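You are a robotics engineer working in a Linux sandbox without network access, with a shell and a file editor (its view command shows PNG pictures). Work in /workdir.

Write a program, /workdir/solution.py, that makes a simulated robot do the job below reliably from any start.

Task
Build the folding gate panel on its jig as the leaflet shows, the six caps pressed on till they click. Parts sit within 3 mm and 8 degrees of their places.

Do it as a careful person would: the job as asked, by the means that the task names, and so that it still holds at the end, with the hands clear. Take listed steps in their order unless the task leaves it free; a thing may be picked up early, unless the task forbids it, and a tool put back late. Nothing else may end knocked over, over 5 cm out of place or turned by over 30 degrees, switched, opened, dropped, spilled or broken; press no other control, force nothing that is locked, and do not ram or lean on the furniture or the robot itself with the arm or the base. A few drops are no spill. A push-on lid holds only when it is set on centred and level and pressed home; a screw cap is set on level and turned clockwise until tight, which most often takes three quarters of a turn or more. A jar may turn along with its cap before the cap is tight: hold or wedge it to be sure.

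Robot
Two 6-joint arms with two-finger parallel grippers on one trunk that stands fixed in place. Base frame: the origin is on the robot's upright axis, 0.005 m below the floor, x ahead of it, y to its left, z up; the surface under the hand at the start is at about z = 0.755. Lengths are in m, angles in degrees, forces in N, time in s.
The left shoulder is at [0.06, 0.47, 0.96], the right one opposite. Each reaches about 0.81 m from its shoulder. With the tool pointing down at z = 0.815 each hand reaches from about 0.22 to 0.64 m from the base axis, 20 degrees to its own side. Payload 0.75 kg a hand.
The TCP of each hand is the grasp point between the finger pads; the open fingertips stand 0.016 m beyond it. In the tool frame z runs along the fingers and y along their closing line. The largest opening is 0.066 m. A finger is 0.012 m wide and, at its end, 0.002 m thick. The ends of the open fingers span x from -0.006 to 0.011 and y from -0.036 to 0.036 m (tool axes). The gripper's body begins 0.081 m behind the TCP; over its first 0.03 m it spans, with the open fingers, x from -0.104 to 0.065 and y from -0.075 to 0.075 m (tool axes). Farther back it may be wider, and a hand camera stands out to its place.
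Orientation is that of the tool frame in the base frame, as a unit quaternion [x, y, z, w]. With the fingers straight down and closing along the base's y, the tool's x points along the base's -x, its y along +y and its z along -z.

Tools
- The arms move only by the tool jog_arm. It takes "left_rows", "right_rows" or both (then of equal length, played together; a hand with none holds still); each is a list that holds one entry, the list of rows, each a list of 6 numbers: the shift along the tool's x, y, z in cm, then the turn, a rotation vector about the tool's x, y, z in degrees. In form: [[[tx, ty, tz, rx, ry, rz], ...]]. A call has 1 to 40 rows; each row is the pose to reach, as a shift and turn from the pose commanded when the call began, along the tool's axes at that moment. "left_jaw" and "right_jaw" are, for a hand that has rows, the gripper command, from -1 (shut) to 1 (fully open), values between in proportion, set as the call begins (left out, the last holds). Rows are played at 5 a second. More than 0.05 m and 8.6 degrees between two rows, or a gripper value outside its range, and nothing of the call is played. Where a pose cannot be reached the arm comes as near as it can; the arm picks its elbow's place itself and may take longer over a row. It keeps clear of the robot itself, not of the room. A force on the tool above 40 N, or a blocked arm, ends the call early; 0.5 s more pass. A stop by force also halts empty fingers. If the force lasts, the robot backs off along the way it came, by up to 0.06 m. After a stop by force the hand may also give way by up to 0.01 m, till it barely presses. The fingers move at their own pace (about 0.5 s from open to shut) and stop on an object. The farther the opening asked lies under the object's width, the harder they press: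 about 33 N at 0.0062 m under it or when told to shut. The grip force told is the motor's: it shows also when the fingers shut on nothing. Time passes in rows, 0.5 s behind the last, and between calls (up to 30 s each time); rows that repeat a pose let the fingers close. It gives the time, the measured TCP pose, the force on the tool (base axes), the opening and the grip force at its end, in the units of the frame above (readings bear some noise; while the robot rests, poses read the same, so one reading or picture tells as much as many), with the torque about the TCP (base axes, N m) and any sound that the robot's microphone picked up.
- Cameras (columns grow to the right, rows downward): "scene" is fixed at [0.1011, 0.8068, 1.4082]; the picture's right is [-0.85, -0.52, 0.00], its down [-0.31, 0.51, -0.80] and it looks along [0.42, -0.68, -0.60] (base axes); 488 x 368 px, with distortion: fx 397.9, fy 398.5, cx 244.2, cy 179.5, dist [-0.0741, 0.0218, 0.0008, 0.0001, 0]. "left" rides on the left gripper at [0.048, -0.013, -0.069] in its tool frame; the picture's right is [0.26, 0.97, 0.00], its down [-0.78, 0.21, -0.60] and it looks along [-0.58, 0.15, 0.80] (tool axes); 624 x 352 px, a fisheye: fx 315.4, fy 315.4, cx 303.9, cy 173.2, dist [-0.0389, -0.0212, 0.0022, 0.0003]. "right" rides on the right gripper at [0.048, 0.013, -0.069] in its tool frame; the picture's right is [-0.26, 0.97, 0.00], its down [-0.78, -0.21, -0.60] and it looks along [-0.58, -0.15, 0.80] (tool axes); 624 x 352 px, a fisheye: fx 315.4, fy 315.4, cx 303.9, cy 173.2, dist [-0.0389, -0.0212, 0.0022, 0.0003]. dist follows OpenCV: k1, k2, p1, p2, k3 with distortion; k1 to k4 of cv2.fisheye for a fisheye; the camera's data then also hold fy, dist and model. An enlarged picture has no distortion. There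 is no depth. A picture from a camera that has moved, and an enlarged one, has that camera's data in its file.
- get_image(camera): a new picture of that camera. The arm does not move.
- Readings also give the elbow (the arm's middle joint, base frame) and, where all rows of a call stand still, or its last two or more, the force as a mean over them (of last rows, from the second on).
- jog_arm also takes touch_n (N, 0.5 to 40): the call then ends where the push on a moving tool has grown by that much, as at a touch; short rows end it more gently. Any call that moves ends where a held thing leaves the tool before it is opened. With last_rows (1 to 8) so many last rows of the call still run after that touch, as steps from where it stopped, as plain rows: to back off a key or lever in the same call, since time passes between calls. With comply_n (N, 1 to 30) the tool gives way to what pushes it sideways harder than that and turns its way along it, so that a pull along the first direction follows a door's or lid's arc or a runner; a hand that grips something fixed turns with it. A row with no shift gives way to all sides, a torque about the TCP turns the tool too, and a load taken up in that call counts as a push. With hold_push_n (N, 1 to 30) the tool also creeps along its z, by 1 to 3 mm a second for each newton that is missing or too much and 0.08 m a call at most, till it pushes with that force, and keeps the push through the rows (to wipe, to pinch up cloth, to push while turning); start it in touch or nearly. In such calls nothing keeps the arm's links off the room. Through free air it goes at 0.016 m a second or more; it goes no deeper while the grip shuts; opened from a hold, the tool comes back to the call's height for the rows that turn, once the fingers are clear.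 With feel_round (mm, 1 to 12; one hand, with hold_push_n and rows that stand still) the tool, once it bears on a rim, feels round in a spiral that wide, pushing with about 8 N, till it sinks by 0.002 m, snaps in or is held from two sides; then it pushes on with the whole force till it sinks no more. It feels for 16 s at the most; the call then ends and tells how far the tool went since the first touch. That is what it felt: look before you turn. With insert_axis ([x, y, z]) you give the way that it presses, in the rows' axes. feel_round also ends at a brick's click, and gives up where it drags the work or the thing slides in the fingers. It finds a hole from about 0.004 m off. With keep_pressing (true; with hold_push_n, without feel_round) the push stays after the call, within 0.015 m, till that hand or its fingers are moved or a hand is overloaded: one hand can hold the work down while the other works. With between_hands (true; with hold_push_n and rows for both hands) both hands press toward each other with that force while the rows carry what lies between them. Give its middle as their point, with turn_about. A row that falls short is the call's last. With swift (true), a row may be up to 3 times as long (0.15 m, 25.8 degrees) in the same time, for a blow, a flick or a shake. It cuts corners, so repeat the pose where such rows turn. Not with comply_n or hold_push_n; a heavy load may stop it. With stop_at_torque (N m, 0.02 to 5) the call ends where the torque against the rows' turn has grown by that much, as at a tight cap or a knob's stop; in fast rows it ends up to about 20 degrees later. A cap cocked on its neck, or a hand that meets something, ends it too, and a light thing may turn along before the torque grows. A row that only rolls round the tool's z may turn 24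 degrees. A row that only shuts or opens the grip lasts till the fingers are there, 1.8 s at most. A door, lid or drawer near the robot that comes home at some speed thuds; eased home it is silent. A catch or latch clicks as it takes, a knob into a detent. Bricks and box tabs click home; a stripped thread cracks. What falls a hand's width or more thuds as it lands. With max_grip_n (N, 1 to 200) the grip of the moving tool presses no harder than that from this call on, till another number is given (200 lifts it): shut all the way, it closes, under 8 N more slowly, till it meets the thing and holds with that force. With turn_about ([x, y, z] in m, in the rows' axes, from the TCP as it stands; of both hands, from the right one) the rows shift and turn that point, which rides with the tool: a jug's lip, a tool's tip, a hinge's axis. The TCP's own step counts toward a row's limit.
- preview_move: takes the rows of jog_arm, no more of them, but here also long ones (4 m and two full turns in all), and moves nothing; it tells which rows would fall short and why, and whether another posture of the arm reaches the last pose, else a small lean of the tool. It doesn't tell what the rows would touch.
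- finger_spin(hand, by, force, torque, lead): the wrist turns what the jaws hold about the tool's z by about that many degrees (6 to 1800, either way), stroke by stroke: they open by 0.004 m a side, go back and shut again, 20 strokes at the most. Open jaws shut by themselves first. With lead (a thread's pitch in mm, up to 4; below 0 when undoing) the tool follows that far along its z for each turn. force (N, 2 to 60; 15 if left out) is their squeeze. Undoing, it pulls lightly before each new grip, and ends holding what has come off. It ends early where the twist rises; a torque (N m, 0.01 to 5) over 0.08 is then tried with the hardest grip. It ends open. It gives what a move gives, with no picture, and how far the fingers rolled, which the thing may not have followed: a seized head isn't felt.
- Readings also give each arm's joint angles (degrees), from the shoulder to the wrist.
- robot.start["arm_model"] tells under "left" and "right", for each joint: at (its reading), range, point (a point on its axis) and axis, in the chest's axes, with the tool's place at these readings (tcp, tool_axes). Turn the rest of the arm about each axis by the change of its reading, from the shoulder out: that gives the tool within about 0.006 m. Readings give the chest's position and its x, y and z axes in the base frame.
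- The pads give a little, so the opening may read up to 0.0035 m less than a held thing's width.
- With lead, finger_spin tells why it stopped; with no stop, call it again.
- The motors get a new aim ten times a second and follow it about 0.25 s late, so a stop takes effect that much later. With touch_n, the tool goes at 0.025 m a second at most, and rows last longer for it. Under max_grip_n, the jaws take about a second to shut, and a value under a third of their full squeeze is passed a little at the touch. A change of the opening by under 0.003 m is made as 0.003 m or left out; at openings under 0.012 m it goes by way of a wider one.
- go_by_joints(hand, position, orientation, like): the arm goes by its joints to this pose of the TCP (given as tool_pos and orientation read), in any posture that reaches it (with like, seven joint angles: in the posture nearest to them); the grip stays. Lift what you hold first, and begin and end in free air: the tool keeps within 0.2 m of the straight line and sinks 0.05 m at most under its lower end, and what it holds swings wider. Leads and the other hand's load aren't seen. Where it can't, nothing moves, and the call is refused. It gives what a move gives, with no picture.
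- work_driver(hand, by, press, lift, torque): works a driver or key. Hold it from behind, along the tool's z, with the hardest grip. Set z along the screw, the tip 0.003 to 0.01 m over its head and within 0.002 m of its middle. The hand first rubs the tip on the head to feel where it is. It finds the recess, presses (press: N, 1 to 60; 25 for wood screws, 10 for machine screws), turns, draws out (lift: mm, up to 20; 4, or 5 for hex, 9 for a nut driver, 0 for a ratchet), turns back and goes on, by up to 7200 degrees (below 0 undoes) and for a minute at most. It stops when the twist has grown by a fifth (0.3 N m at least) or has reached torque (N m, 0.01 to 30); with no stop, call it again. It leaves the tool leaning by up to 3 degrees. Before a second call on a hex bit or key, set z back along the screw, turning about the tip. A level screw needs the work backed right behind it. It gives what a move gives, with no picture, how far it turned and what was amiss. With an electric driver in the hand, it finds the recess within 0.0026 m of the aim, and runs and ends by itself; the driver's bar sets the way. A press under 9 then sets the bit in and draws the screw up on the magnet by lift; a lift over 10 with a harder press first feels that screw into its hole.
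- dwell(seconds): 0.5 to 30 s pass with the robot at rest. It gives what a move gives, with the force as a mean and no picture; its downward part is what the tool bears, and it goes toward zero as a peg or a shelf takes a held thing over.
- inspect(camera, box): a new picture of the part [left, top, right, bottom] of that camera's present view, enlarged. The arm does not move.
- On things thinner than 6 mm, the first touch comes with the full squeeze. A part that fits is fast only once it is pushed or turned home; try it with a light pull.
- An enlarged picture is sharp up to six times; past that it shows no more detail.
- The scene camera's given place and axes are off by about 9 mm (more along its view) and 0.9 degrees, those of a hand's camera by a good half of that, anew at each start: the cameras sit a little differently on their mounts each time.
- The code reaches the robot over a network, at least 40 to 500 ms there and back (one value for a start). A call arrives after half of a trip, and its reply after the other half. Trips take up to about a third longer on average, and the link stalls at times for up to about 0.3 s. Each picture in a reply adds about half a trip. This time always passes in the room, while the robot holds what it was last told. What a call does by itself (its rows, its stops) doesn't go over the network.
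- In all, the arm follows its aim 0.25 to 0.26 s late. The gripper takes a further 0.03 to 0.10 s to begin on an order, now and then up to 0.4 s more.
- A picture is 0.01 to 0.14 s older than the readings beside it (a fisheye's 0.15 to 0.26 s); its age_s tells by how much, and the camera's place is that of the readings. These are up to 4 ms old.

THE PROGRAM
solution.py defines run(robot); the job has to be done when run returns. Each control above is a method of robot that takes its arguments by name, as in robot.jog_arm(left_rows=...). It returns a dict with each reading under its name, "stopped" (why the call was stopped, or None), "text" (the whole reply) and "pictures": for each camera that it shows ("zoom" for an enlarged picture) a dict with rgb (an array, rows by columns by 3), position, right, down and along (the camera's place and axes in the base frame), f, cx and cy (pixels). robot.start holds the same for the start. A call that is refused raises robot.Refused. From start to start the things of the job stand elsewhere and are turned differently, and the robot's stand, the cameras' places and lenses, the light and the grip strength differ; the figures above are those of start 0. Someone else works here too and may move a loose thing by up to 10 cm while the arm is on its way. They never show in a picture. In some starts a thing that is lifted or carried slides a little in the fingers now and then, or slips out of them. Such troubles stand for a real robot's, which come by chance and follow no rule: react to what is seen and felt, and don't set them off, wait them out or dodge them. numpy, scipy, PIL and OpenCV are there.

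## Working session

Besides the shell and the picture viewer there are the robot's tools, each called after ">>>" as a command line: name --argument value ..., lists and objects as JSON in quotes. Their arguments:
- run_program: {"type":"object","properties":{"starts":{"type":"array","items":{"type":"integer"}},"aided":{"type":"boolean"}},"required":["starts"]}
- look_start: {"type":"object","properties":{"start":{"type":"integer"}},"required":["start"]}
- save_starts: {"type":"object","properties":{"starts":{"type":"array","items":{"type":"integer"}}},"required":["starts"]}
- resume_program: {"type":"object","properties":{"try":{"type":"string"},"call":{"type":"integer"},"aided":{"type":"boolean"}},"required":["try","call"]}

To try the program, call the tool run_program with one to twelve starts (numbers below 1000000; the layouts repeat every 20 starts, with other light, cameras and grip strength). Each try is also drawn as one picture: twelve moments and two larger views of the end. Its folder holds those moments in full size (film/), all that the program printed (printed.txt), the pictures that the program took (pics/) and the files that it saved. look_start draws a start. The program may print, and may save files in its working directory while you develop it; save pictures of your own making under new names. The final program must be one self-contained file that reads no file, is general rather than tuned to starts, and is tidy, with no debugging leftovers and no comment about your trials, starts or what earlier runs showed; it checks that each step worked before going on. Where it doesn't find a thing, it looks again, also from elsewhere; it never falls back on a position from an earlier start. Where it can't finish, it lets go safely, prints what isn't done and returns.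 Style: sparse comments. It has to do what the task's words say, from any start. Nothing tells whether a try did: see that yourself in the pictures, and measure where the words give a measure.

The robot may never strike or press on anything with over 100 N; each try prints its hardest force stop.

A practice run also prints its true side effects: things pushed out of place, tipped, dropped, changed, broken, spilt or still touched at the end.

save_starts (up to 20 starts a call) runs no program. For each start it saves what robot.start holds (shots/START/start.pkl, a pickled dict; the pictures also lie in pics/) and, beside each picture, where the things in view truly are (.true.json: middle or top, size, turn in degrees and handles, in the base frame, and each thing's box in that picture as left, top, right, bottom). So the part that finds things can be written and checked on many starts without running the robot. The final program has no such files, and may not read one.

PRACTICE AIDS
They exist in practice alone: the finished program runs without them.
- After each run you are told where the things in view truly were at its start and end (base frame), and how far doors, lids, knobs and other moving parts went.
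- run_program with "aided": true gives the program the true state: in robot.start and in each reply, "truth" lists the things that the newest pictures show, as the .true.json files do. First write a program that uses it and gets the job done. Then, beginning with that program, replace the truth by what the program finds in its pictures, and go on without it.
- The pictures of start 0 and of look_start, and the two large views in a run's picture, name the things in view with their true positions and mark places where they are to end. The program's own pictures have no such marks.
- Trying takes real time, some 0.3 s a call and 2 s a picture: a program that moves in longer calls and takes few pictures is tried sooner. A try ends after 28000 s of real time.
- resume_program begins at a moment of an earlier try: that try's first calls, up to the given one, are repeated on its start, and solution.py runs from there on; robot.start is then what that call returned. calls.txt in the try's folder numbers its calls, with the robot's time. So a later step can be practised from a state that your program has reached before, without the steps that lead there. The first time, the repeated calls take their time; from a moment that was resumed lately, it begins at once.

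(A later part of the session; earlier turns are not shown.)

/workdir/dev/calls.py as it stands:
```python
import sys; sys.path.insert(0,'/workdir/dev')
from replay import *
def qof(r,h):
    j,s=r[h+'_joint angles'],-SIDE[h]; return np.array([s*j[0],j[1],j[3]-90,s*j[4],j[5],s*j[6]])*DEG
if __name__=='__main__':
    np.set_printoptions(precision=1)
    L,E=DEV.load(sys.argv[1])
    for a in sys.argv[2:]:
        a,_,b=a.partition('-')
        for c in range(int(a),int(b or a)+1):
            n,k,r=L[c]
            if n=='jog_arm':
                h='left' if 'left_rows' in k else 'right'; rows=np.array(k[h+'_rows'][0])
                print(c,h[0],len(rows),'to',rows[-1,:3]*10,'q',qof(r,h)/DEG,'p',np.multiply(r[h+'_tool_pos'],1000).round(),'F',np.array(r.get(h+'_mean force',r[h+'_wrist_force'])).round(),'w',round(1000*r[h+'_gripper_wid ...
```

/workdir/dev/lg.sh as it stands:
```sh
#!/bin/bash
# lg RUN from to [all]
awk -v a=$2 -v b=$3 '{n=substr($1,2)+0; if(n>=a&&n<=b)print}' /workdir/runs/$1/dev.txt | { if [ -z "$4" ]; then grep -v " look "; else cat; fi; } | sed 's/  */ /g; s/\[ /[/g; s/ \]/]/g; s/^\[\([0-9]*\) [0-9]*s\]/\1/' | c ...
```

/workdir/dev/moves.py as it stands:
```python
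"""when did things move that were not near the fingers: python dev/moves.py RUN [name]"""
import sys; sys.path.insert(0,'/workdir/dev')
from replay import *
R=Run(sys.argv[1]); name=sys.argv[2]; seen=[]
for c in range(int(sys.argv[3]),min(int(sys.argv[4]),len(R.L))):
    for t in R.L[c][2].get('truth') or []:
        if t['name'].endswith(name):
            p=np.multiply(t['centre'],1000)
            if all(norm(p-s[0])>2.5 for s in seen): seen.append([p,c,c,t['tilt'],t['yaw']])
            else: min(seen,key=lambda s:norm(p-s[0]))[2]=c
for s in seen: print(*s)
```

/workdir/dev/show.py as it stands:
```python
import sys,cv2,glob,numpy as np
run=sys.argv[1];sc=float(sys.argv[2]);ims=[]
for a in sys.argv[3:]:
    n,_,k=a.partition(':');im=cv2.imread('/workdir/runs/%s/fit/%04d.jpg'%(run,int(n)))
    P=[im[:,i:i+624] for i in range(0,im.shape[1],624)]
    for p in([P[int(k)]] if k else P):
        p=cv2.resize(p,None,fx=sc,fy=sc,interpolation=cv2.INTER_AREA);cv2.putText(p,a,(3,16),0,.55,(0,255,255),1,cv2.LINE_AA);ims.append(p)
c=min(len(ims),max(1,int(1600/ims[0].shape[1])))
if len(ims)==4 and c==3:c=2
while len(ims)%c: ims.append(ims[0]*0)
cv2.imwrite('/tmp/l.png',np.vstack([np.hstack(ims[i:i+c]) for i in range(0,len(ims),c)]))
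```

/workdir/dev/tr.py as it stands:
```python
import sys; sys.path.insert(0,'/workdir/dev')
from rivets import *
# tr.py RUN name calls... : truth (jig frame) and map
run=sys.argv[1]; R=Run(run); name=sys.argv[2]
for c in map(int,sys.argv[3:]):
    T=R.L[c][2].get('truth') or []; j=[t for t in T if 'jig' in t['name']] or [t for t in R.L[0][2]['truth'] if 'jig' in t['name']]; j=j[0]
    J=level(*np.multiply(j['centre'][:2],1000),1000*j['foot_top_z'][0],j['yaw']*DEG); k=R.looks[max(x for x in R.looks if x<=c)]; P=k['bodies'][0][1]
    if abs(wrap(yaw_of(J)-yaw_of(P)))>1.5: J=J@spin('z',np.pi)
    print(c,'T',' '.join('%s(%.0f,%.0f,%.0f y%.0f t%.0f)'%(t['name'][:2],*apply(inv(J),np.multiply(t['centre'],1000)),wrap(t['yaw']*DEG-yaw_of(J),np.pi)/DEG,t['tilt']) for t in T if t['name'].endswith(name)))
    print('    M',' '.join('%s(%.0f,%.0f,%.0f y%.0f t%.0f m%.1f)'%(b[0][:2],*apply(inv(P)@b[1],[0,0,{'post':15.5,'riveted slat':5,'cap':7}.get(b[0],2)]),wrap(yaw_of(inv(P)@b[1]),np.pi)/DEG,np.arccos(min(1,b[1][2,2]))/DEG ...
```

```bash
cd /workdir && python dev/tr.py 032_start106 spacer 503 504 505 512 514 525 527 | grep -o "^[0-9]* T\|[bs][rp](-\?1[12][0-9],-\?[0-9]*,[45][0-9][^)]*)" | paste -s | sed 's/\t\([0-9]* T\)/\n\1/g'; python dev/tr.py 032_start106 post 503 | cut -c1-150; python dev/calls.py 032_start106 502-505 | cut -c1-150; python dev/calls.py 032_start106 512-514 | cut -c1-150;  python dev/calls.py 032_start106 525-527 | cut -c1-150; echo; W=120 dev/lg.sh 032_start118 640 720 | grep -v "guides\|retry"; python dev/moves.py 032_start118 spacer 640 720; python dev/show.py 032_start106 0.6 501:1 507:1 516:1 529:1 && echo ok
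```

```text
503 T	br(-125,-85,51 y-25 t2)	sp(-127,-86,55 y20 t0 m1.0)
504 T	br(-124,-85,47 y-25 t2)	sp(-127,-86,55 y20 t0 m1.0)
505 T	br(-122,-88,46 y-25 t4)	sp(-127,-86,55 y20 t0 m1.0)
512 T	br(-126,-84,50 y-25 t5)	sp(-127,-83,49 y20 t1 m0.8)
514 T	br(-125,-86,45 y-25 t5)	sp(-127,-83,49 y20 t1 m0.8)
525 T	br(-125,-86,48 y-24 t5)	sp(-127,-84,50 y20 t1 m0.8)
527 T	br(-123,-89,45 y-23 t18)	sp(-127,-84,50 y20 t1 m0.8)
503 T ga(-125,2,29 y0 t0) ga(125,0,29 y0 t0) ga(0,1,29 y0 t0)
    M po(-124,-1,30 y0 t0 m0.7) po(-0,0,30 y-0 t0 m0.8) po(125,-0,30 y-0 t0 m0.9)
502 r 6 to [-5.5 -2.   5.2] q [  37.6   58.8  -40.3   -8.7   32.6 -166.5] p [623. -58. 815.] F [-8. -7.  3.] w 15 ['nudge']
503 r 6 to [ 5.1 -2.9 -4.4] q [  37.8   58.8  -41.1   -8.8   33.5 -166.4] p [622. -55. 819.] F [-13. -10.   1.] w 15 ['nudge']
504 r 5 to [-2.9  1.8  4.9] q [  37.8   59.4  -41.6   -8.8   33.5 -166.4] p [622. -54. 815.] F [-14. -11.   4.] w 15 []
505 r 7 to [-10.4  -0.4   8.1] q [  37.8   59.6  -41.    -9.3   31.2 -166. ] p [625. -52. 814.] F [6. 5. 7.] w 15 []
512 r 5 to [ 1.7 -4.4  2.3] q [  37.9   58.8  -41.    -9.    33.6 -166.6] p [622. -55. 817.] F [-15. -13.   2.] w 15 ['nudge']
513 r 5 to [-3.6  1.5  4.1] q [  37.9   59.2  -41.    -9.1   33.2 -166.6] p [622. -55. 814.] F [-6. -5.  4.] w 15 []
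514 r 6 to [-3.7  0.2  5.1] q [  37.8   59.5  -41.1   -9.2   32.6 -166.6] p [623. -55. 812.] F [-14. -11.   8.] w 15 []
525 r 5 to [ 4.3  0.2 -1.8] q [  37.8   58.7  -40.5   -8.8   32.6 -166.7] p [623. -55. 818.] F [-13. -10.   1.] w 15 ['nudge']
526 r 6 to [-3.5  2.9  4.9] q [  37.6   59.2  -41.1   -8.4   32.6 -167.4] p [624. -55. 816.] F [-16. -12.   3.] w 15 []
527 r 7 to [-10.4  -1.2   7.5] q [  37.6   59.2  -40.3   -8.9   30.5 -166.8] p [626. -54. 814.] F [4. 3. 7.] w 15 []

641 load 0.96 0.81/222 w 15.0 [-0.1 0.59 -0.06 -0.23 0. 0.03]
648 SETTLED [0.18 -0.1 -0.64 0.1 -0.79 -1.62] play 0.02
649 DOWN 11.5 [1.12 0.41 0.45 1.03 -0.32 -0.79] push -0.14
650 DOWN 5.0 [0.81 0.13 0.31 0.79 -0.02 2.22] push 1.26
652 load 0.98 0.91/232 w 15.0 [0.09 -0.74 -0.12 0.81 -0. -0.05]
652 SEEN [-0.11 0.11 -9.14 -0.18 -0.09 -4.48]
653 DOWN -0.5 [0.74 -0.15 -0.01 0.71 -0.24 3.05] push 0.51
658 PUT 0.95 0.79/275 col 0.48 [-0.12 0.67 0.11 0.67]
658 DONE plain slat ((-1, 1), (0, -1))
658 PLAN shift 19.2 [6.41 -35.2 -0.2] peg [79.26 -97.37] r 782.35 735.43
669 DRAG [2.54 -5.6 0.32] 11.4
670 DRAG [1.75 -4.81 0.16] 11.4
679 PLAN spacer right tilt -45 off -3 cost 21.19 rest [-62.5 100. 14.5 0.]
682 part 0.98 0.94/53 w 50.1 [0.03 0.4 0. 0. 0. 0.]
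685 part 1.00 0.97/59 w 27.9 [-1.12 -0.14 0. 0. 0. 0.]
690 TAKE miss [-1.56 -0.3 -5.19] push -0.77 lift 3.7
694 load 1.00 0.60/39 w 15.0 [0.09 0.03 0. 0. 0. -0.]
697 load 0.95 0.60/38 w 15.0 [0.88 -0.53 -0.11 0.19 0.1 -0.17]
700 load 0.88 0.60/32 w 15.0 [-1.35 0.09 0.26 -0.09 0.14 0.03]
701 SETTLED [0.83 -1.2 -0.6] play 0.02
702 DOWN 4.7 [0.18 -0.69 0.49] push 0.95
707 part 0.45 0.43/76 w 50.1 [-4.67 -0.35 0. 0. 0. 0.]
707 TROUBLE the spacer is not where it should be
712 TROUBLE no arm can bring a spacer to its place
712 TROUBLE no arm can bring a spacer to its place
712 TROUBLE no arm can bring a spacer to its place
712 TROUBLE no arm can bring a spacer to its place
712 TROUBLE no arm can bring a spacer to its place
712 TROUBLE no arm can bring a spacer to its place
712 TROUBLE no arm can bring a spacer to its place
712 TROUBLE no arm can bring a spacer to its place
712 TROUBLE no arm can bring a spacer to its place
712 TROUBLE no arm can bring a spacer to its place
712 TROUBLE no arm can bring a spacer to its place
712 TROUBLE no arm can bring a spacer to its place
712 TROUBLE no arm can bring a spacer to its place
712 TROUBLE no arm can bring a spacer to its place
712 TROUBLE no arm can bring a spacer to its place
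712 TROUBLE no arm can bring a spacer to its place
712 TROUBLE no arm can bring a spacer to its place
712 TROUBLE no arm can bring a spacer to its place
[ 751. -504.  790.] 640 713 0 -124.0
[ 458. -578.  790.] 640 713 0 -87.0
[ 836. -379.  782.] 640 668 0 -119.0
[ 889. -408.  782.] 640 668 0 -119.0
[ 793. -366.  782.] 669 691 0 -128.0
[ 841. -402.  782.] 669 713 0 -128.0
[ 793. -366.  825.] 692 694 1 -127.0
[ 490. -522.  834.] 695 697 1 -70.0
[ 490. -519.  788.] 698 700 0 -70.0
[ 488. -521.  783.] 701 701 1 -70.0
[ 488. -520.  780.] 702 702 0 -70.0
[ 488. -520.  776.] 703 713 0 -70.0
ok
```

```bash
cd /workdir && wc -l src/*.py && cat src/f_task.py
```

```text
   302 src/a_geo.py
   238 src/b_vis.py
   315 src/c_arm.py
   460 src/d_map.py
   239 src/e_plan.py
   462 src/f_task.py
  2016 total


# ---------------------------------------------------------------- the job

# Aims toward the shoulder and across. A part that bears on a pin drifts outward, so they begin on the near side.
SEARCH = np.array([[0.4, 0], [0.9, 0], [0.4, 1.1], [0.4, -1.1], [-0.7, 0], [1.8, 0], [0.4, 0]])
HANDY = 660.0


class Slot:
    """A place in the panel: a nest for a post, or the pins (post, end) that a part goes on."""

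    def __init__(self, kind, height, *pins):
        self.kind, self.height, self.pins = kind, height, pins
        self.mouth = NEST_TOP - DECK if kind == 'post' else PIN_TOP - height
        self.part, self.done, self.failures = None, False, 0


def leaflet():
    lower, upper = POST_TOP, POST_TOP + LAYER
    return [[Slot('post', 0.0, (post, 0)) for post in (-1, 1, 0)],
            [Slot('spacer', lower, pin) for pin in ((-1, 1), (1, -1))],
            [Slot('riveted slat', lower, (post, -1), (post + 1, 1)) for post in (-1, 0)],
            [Slot('plain slat', upper, (post, 1), (post + 1, -1)) for post in (-1, 0)],
            [Slot('spacer', upper, pin) for pin in ((-1, -1), (1, 1))],
            [Slot('cap', upper + LAYER, pin) for pin in itertools.product((-1, 0, 1), (-1, 1))]]


def key_points(kind):
    return np.array([[0, -HOLE_Y, 0], [0, HOLE_Y, 0]] if is_bar(kind) else [[0.0, 0, 0]])


def perches(kind, mouth):
    """The ways in which a bar may lie at its seat without being in it."""
    pitches = spin('x', np.array([-mouth, mouth]) / (2 * HOLE_Y))
    return [*raised(pitches, mouth / 2), shift(z=mouth), *on_its_side(kind)]


class Job(Bench):
    def __init__(self, robot):
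        super().__init__(robot)
        self.steps, self.tray_shifted = leaflet(), False

    def post(self, number):
        return next(slot.part for slot in self.steps[0] if slot.pins[0][0] == number)

    def pin(self, post, end):
        """The foot of the post under a pin."""
        feet = apply(self.post(post).pose, [[0, -PIN_Y, 0], [0, PIN_Y, 0]])
        return max(feet, key=lambda foot: end * foot @ self.jig.pose[:3, 1])

    def guides(self, slot):
        return [self.post(post) for post, end in slot.pins if end]

    def seat(self, slot):
        if slot.kind == 'post':
            return self.jig.pose @ shift(PITCH * slot.pins[0][0], 0, DECK)
        pins = np.array([self.pin(*pin) for pin in slot.pins])
        along = pins[-1] - pins[0]
        return level(*pins.mean(0)[:2], TABLE_Z + DECK + slot.height, np.arctan2(-along[0], along[1]))

    def find(self, arm, part, doubt):
        before = part.pose
        if not self.follow(arm, part, doubt):
            self.lose(part)
            raise Trouble(f'the {part.kind} is not where it should be')
        if norm(untwist(inv(before) @ part.pose)[3:]) > 20 * DEG:
            raise Trouble(f'the {part.kind} lies another way round')

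    def lose(self, part):
        self.bodies.remove(part)
        if part.slot:
            part.slot.part, part.slot.done = None, False
        self.leads.append(part.place[:2])

    def grasp(self, part, arm, grip):
        kind = part.kind
        for opening in (OPEN, AJAR):
            space = Space(self, part, opening)
            (cost,), (stance,), (lift,) = space.options(arm, part.pose, 'take', grip[None])
            if np.isfinite(cost):
                break
        where = inv(part.pose) @ raised(part.pose @ stance @ grip, lift)

        def goal(height):
            return raised(part.pose @ where, height)
        arm.jaw = 50.0
        self.travel(arm, self.above(arm, goal(0.0), 70))
        self.find(arm, part, 4)
        clear = apply(part.pose, part.solids[0].points)[:, 2].max() - apply(goal(0.0), space.hand)[:, 2].min() + 6
        arm.jaw = opening
        arm.glide(goal(clear), 12, poised=True)
        self.find(arm, part, 2)
        if part.kind != kind:
            raise Trouble('the slat is of the other sort')
        part.failures += 1
        for attempt in range(3):
            if attempt:
                arm.glide(raised(arm.pose(), clear), 6)
            arm.settle(goal(clear), TIPS, 2.5 if opening == OPEN and not attempt else 1.0, 4)
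            arm.glide(goal(2.5), 6, poised=True)
            arm.settle(goal(0.0), TIPS, 1.0, 0.8, tries=6)
            if lift > 3 and arm.push < 1.5:
                # A thin part that lies flat is best taken with the fingertips on its support.
                arm.nudge(arm.best_shift(goal(-1.2), TIPS, 1.0)[0], free=False)
            miss = arm.misses(goal(0.0), TIPS)[0]
            DEV.say('TAKE miss', miss, 'push', arm.push, 'lift', lift)  # DEV
            if norm(miss[:2]) < 2.8 and miss[2] < 2 + attempt:
                break
        else:
            raise Trouble(f'the fingers do not get round the {kind}')
        hold = inv(arm.pose()) @ part.pose @ stance
        arm.set_jaw(0.0, rows=2)
        if not (1.5 < arm.opening < 8 if by_the_pin(grip) else 10 < arm.opening < 19):
            self.lose(part)
            raise Trouble(f'the fingers missed the {kind}')
        if kind == 'post' and 10 < arm.opening < 14.2 and not part.toppled:
            self.let_go(arm)
            self.find(arm, part, 2)
            self.sort_post(arm, *arm.views(WIDE), part)
            raise Trouble('the post lies on its side')
        arm.held, arm.width, part.rides = part, arm.opening, True
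        arm.hold = shift(y=-apply(hold @ grip, TIPS[0])[1]) @ hold
        part.moves += 1

    def take(self, part, arm, grip):
        self.grasp(part, arm, grip)
        self.rise(arm, 40.0, 8)
        if not self.follow(arm, part, 2):
            raise Trouble(f'the {part.kind} is not to be made out in the fingers')
        part.failures -= 1

    def above(self, arm, tool, height):
        heights = np.arange(height, 25, -5.0)
        tools = raised(tool, heights)
        return tools[np.minimum(arm.room(tools), 0).argmax()]

    def put(self, arm, seat, mouth=0.0, guides=()):
        """Brings the held part to its seat, where the guides begin to lead it `mouth` mm higher up."""
        part = arm.held
        turns, extra = stances(part.kind)
        tools = seat() @ turns @ inv(arm.hold)
        cost, lifts = Space(self, part).rate(arm, tools, MOST_DROP[family(part.kind)] + 4, spare=2 * DEG)
        best = np.argmin(cost + extra + 0.1 * np.nan_to_num(abs(arm.joints(tools) - arm.q).max(1)))
        if not np.isfinite(cost[best]):
            raise Trouble(f'the {part.kind} cannot be set down as it is held')
        lowest = lifts[best] + SNAP * (part.kind == 'cap' and mouth > 0)
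        aside, depth = np.zeros(2), np.clip(mouth - lowest - 1, 5, 8)

        def goal(height):
            return shift(*aside, height) @ seat() @ turns[best] @ inv(arm.hold), apply(arm.hold, key_points(part.kind))

        def lower(*heights):
            for height in heights + heights[-1:]:
                if arm.push < (5 if part.kind == 'cap' and guides else 2) and arm.misses(*goal(height))[:, 2].min() > 1:
                    arm.nudge(arm.best_shift(*goal(height))[0], free=False)
                    DEV.say('  DOWN %.1f' % height, arm.misses(*goal(height)).ravel(), 'push', arm.push)  # DEV

        def entered():
            self.follow(arm, part, 1)
            DEV.say('SEEN', arm.misses(*goal(mouth)).ravel())  # DEV
            return arm.misses(*goal(mouth))[:, 2].max() < -0.45 * depth

        def slide_in():
            """Slides a post whose one end is in its nest toward that end."""
            nonlocal aside
            misses = arm.misses(*goal(0.0))
            low, high = np.argsort(misses[:, 2])
            if misses[high, 2] - misses[low, 2] < 2:
                return False
            toward = (low - high) * part.pose[:2, 1]
            aside = toward * np.clip((misses[low, :2] + aside) @ toward + 2.5, 1.0, 4.5)
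            tool, ends = goal(0.5)
            arm.nudge(arm.best_shift(tool, np.array([ends[high], ends.mean(0)]))[0], free=False)
            DEV.say('  SLIDE', aside, arm.misses(*goal(0.5)).ravel(), 'push', arm.push)  # DEV
            return True
        approach = goal(0.0)[0]
        if guides and not is_bar(part.kind):
            approach = shift(*-22 * approach[:2, 0] / norm(approach[:2, 0]) * (approach[2, 0] > 0.2)) @ approach
        self.travel(arm, self.above(arm, approach, 60))
        for guide in guides:
            guide.loosen(3 if not guide.slot else 0.2 if is_bar(part.kind) else 0.6)
        self.follow(arm, part, 1.5)
        if self.jig.astray:
            raise Trouble('the jig is not where it should be')
        DEV.say('  guides', *[untwist(inv(self.jig.pose) @ g.pose)[:2] for g in guides])  # DEV
        arm.clicked = False
        for aside in SEARCH @ spin('z', np.pi + arm.q[0])[:2, :2].T:
            top = max(mouth, lifts[best])
            arm.glide(goal(top + 7)[0], 12, poised=True)
            self.follow(arm, part, 1)
            arm.settle(*goal(top + 3), 0.7 if guides else 0.9 if mouth else 2.5)
            DEV.say('SETTLED', arm.misses(*goal(top + 3)).ravel(), 'play %.2f' % (arm.play[0, 1] / DEG))  # DEV
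            if not mouth:
                break
            lower(mouth - 1.5, mouth - depth)
            if arm.clicked or entered() or not guides and any(slide_in() and entered() for _ in range(3)):
                break
            arm.glide(raised(arm.pose(), 6.0), 6)
        else:
            raise Trouble(f'the {part.kind} does not go on')
        lower(*np.arange(lowest - 0.5, max(mouth - depth - 2, lowest), 6)[::-1])

    def lay(self, arm, pose):
        """Lays the held part down, to be taken again."""
        part = arm.held
        self.put(arm, lambda: pose)
        self.let_go(arm)
        part.pose = pose @ inv(LEANING) if 0.7 < pose[2, 2] < 0.99 else pose
        self.find(arm, part, 2)

    def in_place(self, arm, slot, part, strict=False):
        """Whether a look shows a part at its seat. If not, the part is left where it seemed to be."""
        part.pose = seat = raised(self.seat(slot), SNAP * (part.kind == 'cap' and not slot.done))
        for body in (part, *self.guides(slot)):
            body.loosen(0.6)
        views = arm.views(WIDE, NARROW)
        seen = self.look(arm, 4, views) and max(part.match, self.coloured(arm, views[1], part)) > 0.55
        off = apply(inv(seat) @ part.pose, key_points(part.kind)) - key_points(part.kind)
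        DEV.say('PUT %.2f %.2f/%.0f col %.2f' % (part.match, part.detail, part.edges, self.coloured(arm, views[1], part)), off[:, :2].ravel())  # DEV
        if is_bar(part.kind) and min(part.match, part.detail) < 0.7:
            trials = [Body(part.kind, seat @ pose).loosen(2) for pose in perches(part.kind, slot.mouth)]
            wrong = self.try_out(arm, views, trials, 6, part, lambda body: -0.04 if strict else 0.05)
            if wrong:
                part.pose, part.match = wrong.pose, wrong.match
            if wrong or part.detail < 0.25:
                return False
        return seen and abs(off).max() < 3.5

    def confirm(self, arm, slot, part):
        """Makes sure, if need be from elsewhere, that a part sits where it should."""
        for turn in (None, 0.0, 0.8):
            if turn is not None:
                self.hover(arm, self.seat(slot)[:3, 3], 200, turn)
            if self.in_place(arm, slot, part, strict=not turn):
                return
        if part.slot or part.match < 0.5:
            self.lose(part)
        raise Trouble(f'the {part.kind} does not lie as it should')

    def let_go(self, arm):
        if arm.held:
            arm.held.pose, arm.held.rides = arm.pose() @ arm.hold, False
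        arm.held = None
        arm.set_jaw(OPEN, rows=2)
        self.rise(arm, 45.0, 8)
        arm.set_jaw(50.0)

    def carry(self, slot):
        """Brings one part to a slot, or a stage nearer to it. One that lies in the way there comes first."""
        spares, seat = self.spare(slot.kind), self.seat(slot)
        try:
            part, arm, grip, rest = plan(self, [p for p in spares if norm(p.place - seat[:3, 3]) < 25] or spares, seat)
        except NoWay:
            far = sorted((p for p in spares if self.way_in(p.place)[1] > HANDY + 50 and not p.toppled),
                         key=lambda p: self.way_in(p.place)[1])
            if far and slot.kind == 'post':
                return self.rake(far[0])
            self.daring = 2 * DEG
            if far and slot.kind == 'spacer' and not self.tray_shifted:
                return self.shift_tray(far[-1])
            raise
        if arm.seen_at is None:
            return self.ready(arm)
        if part.toppled and by_the_pin(grip):
            return self.roll_up(part, arm, grip)
        self.take(part, arm, grip)
        if rest is not None:
            return self.lay(arm, rest)
        for _ in range(3):
            self.put(arm, lambda: self.seat(slot), slot.mouth, self.guides(slot))
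            # A cap that binds is set on anew. One that slides up between the fingers is left to the fingertips.
            if slot.kind != 'cap' or arm.clicked or arm.press(arm.hold[:3, 3], 31, 4.5) > 3.3 or arm.clicked:
                break
        self.let_go(arm)
        if slot.kind == 'cap' and arm.clicked:
            part.pose = self.seat(slot)
        else:
            self.confirm(arm, slot, part)
        slot.part, part.slot, slot.done = part, slot, slot.kind != 'cap' or arm.clicked
        DEV.say('DONE', slot.kind, slot.pins)  # DEV

    def roll_up(self, post, arm, grip):
        """Tips a fallen post on to its foot by a pin. It is not lifted, since it would swing round that pin."""
        self.grasp(post, arm, grip)
        for pose in rolled(arm.pose() @ arm.hold, np.array([20, 45, 65]) * DEG):
            arm.glide(raised(pose @ inv(arm.hold), 2.0), 6)
        self.let_go(arm)
        self.lose(post)

    def way_in(self, place):
        """The direction from a place to the nearest shoulder, and how far off that is."""
        way = (SHOULDER[self.nearest_arm(place).hand] - place) * [1, 1, 0]
        return way / norm(way), norm(way)

    def rake(self, post):
        """Draws a post nearer that lies out of reach, with the hole of a slat slipped over its pin."""
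        pin = min(([0, y, PIN_TOP - 10] for y in (-PIN_Y, PIN_Y)), key=lambda p: self.way_in(apply(post.pose, p))[1])
        inward, distance = self.way_in(apply(post.pose, pin))
        pull, slats = shift(*inward * np.clip(distance - HANDY, 50, 150)), self.spare('slat')
        if not slats:
            raise Trouble('no slat is at hand to reach the post with')

        def seat(yaw):
            return level(*apply(post.pose, pin), yaw) @ shift(y=HOLE_Y)
        planner = Planner(self, slats[0])
        yaw = min(np.arctan2(-inward[0], inward[1]) + np.arange(-60, 61, 5) * DEG,
                  key=lambda yaw: (planner.costs(seat(yaw), 'fit') + planner.costs(pull @ seat(yaw), 'lay')).min())
        slat, arm, grip, rest = plan(self, slats, seat(yaw))
        home = slat.pose
        self.take(slat, arm, grip)
        if rest is None:
            self.put(arm, lambda: seat(yaw), 10.0, [post])
            post.pose = pull @ post.pose
            self.lose(post)
            arm.glide(pull @ arm.pose(), 6)
            self.rise(arm, 40.0, 8)
        self.lay(arm, home if rest is None else rest)

    def shift_tray(self, spacer):
        """Draws the tray a little by a bare peg, to bring a spacer within reach."""
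        arm, (tray,) = self.nearest_arm(spacer.place), self.all('post tray')
        where, moved = plan_shift(self, arm, tray, spacer)
        arm.jaw = 50.0
        self.travel(arm, self.above(arm, tray.pose @ where, 60))
        tray.loosen(2)
        if not self.look(arm, 5) or tray.astray:
            raise Trouble('the tray is not where it should be')
        arm.jaw = OPEN
        for goal in raised(tray.pose @ where, np.array([14.0, 0.0])):
            arm.glide(raised(goal, 2.0), 8, poised=True)
            arm.settle(goal, TIPS, 1.5)
        arm.set_jaw(0.0, rows=2)
        if not 8 < arm.opening < 14:
            raise Trouble('the fingers missed the peg')
        start, self.tray_shifted = arm.pose(), True
        arm.glide(moved @ start, 5)
        DEV.say('  DRAG', arm.misses(moved @ start, TIPS)[0], arm.opening)  # DEV
        arm.nudge(arm.best_shift(moved @ start, TIPS)[0], free=False)
        DEV.say('  DRAG', arm.misses(moved @ start, TIPS)[0], arm.opening)  # DEV
        arm.glide(arm.pose())
        pose = arm.pose() @ inv(start) @ tray.pose
        tray.pose = level(*pose[:2, 3], TABLE_Z, yaw_of(pose))
        for part in self.spare('spacer'):
            self.lose(part)
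        self.let_go(arm)

    def press_home(self, slot):
        """Presses on a cap with the shut fingertips till it clicks."""
        cap = slot.part
        arm, where, point = plan_press(self, cap)

        def goal(height):
            return raised(cap.pose @ where, height), point[None]
        arm.jaw = 50.0
        self.travel(arm, self.above(arm, goal(0.0)[0], 30))
        if not self.in_place(arm, slot, cap):
            return self.confirm(arm, slot, cap)
        arm.jaw = 0.0
        arm.glide(goal(6.0)[0], 6, poised=True)
        arm.settle(*goal(4.0), 1.3, 2.0)
        arm.clicked = False
        for height in (0.0, -2.5):
            if arm.push < 1.5:
                arm.nudge(arm.best_shift(*goal(height))[0], free=False)
                DEV.say('  DOWN %.1f' % height, arm.misses(*goal(0.0)).ravel(), 'push', arm.push)  # DEV
        arm.press(point, 37.5 if slot.failures < 2 else 48, 7)
        if arm.clicked:
            slot.done, cap.pose = True, level(*cap.place[:2], self.seat(slot)[2, 3])
        self.rise(arm, 45.0, 12)
        arm.jaw = 50.0
        if not slot.done:
            raise Trouble('the cap did not click')

    def lay_down(self, arm):
        """Gets rid of a part after a mishap: at a free place, or else on what lies under it."""
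        part = arm.held
        part.failures += 1
        space = Space(self, part)
        try:
            self.rise(arm)
            tools = stances(part.kind)[0] @ inv(arm.hold)
            poses = [pose @ attitude for pose in rests(self, part) for attitude in (np.eye(4), *on_its_side(part.kind))]
            rest = min(poses, default=part.pose, key=lambda pose: space.rate(arm, pose @ tools, 4)[0].min()
                       + norm(pose[:3, 3] - part.place) / 200)
            self.lay(arm, rest)
        finally:
            if arm.holding:
                points = apply(arm.pose(), np.r_[space.hand, apply(arm.hold, part.solids[0].points)])
                arm.glide(raised(arm.pose(), 1 + (space.relief.under(points) - points[:, 2]).max()), 8)
                self.let_go(arm)
                self.lose(part)

    def empty_hands(self):
        for arm in self.arms:
            part = arm.held
            if arm.holding:
                self.lay_down(arm)
            elif arm.jaw < 50:
                if part:
                    part.pose = arm.pose() @ arm.hold
                    self.lose(part)
                self.let_go(arm)

    def next_slot(self, step):
        """The far places come first, while there is still room to lay parts down on the way."""
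        tray = next(self.all(tray)[0] for tray in TRAYS if step[0].kind in STOCK[tray])
        shoulder = SHOULDER[self.nearest_arm(tray.place).hand]
        return max([slot for slot in step if not slot.done],
                   key=lambda slot: (-(slot.failures // 3), bool(slot.part), norm(self.seat(slot)[:3, 3] - shoulder)))

    def fill(self, step):
        kind, last = step[0].kind, None
        for _ in range(10 + 5 * len(step)):
            slot = None
            try:
                self.empty_hands()
                if not any(slot.part and not slot.done for slot in step):
                    self.survey(kind)
                DEV.checkpoint(self)  # DEV
                slot = self.next_slot(step)
                if slot.part:
                    self.press_home(slot)
                else:
                    self.carry(slot)
            except Trouble as trouble:
                if str(trouble) != last:
                    print(f'Trying again: {trouble}.')
                last = str(trouble)
                DEV.say('TROUBLE', trouble)  # DEV
                self.mishaps += [arm.pose() for arm in self.arms if arm not in self.parked]
                if slot:
                    slot.failures += 1
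            if all(slot.done for slot in step):
                return
        raise Trouble(f'a {kind} could not be fitted')

    def build(self):
        for step in self.steps:
            if not all(slot.done for slot in step):  # DEV
                self.fill(step)  # DEV
            continue  # DEV
            self.fill(step)

    def withdraw(self):
        for step in [self.empty_hands] + [lambda arm=arm: self.park(arm) for arm in self.arms]:
            try:
                step()
            except Trouble as trouble:
                print(f'While withdrawing: {trouble}.')


def run(robot):
    job = Job(robot)
    try:
        job.build()
    except Trouble as trouble:
        print(f'Giving up: {trouble}.')
    job.withdraw()
    left = [slot.kind for slot in itertools.chain(*job.steps) if not slot.done]
    print('Not fitted: ' + ', '.join(f'{left.count(kind)} x {kind}' for kind in PARTS if kind in left)
          if left else 'The panel is built and all six caps have clicked.')
```

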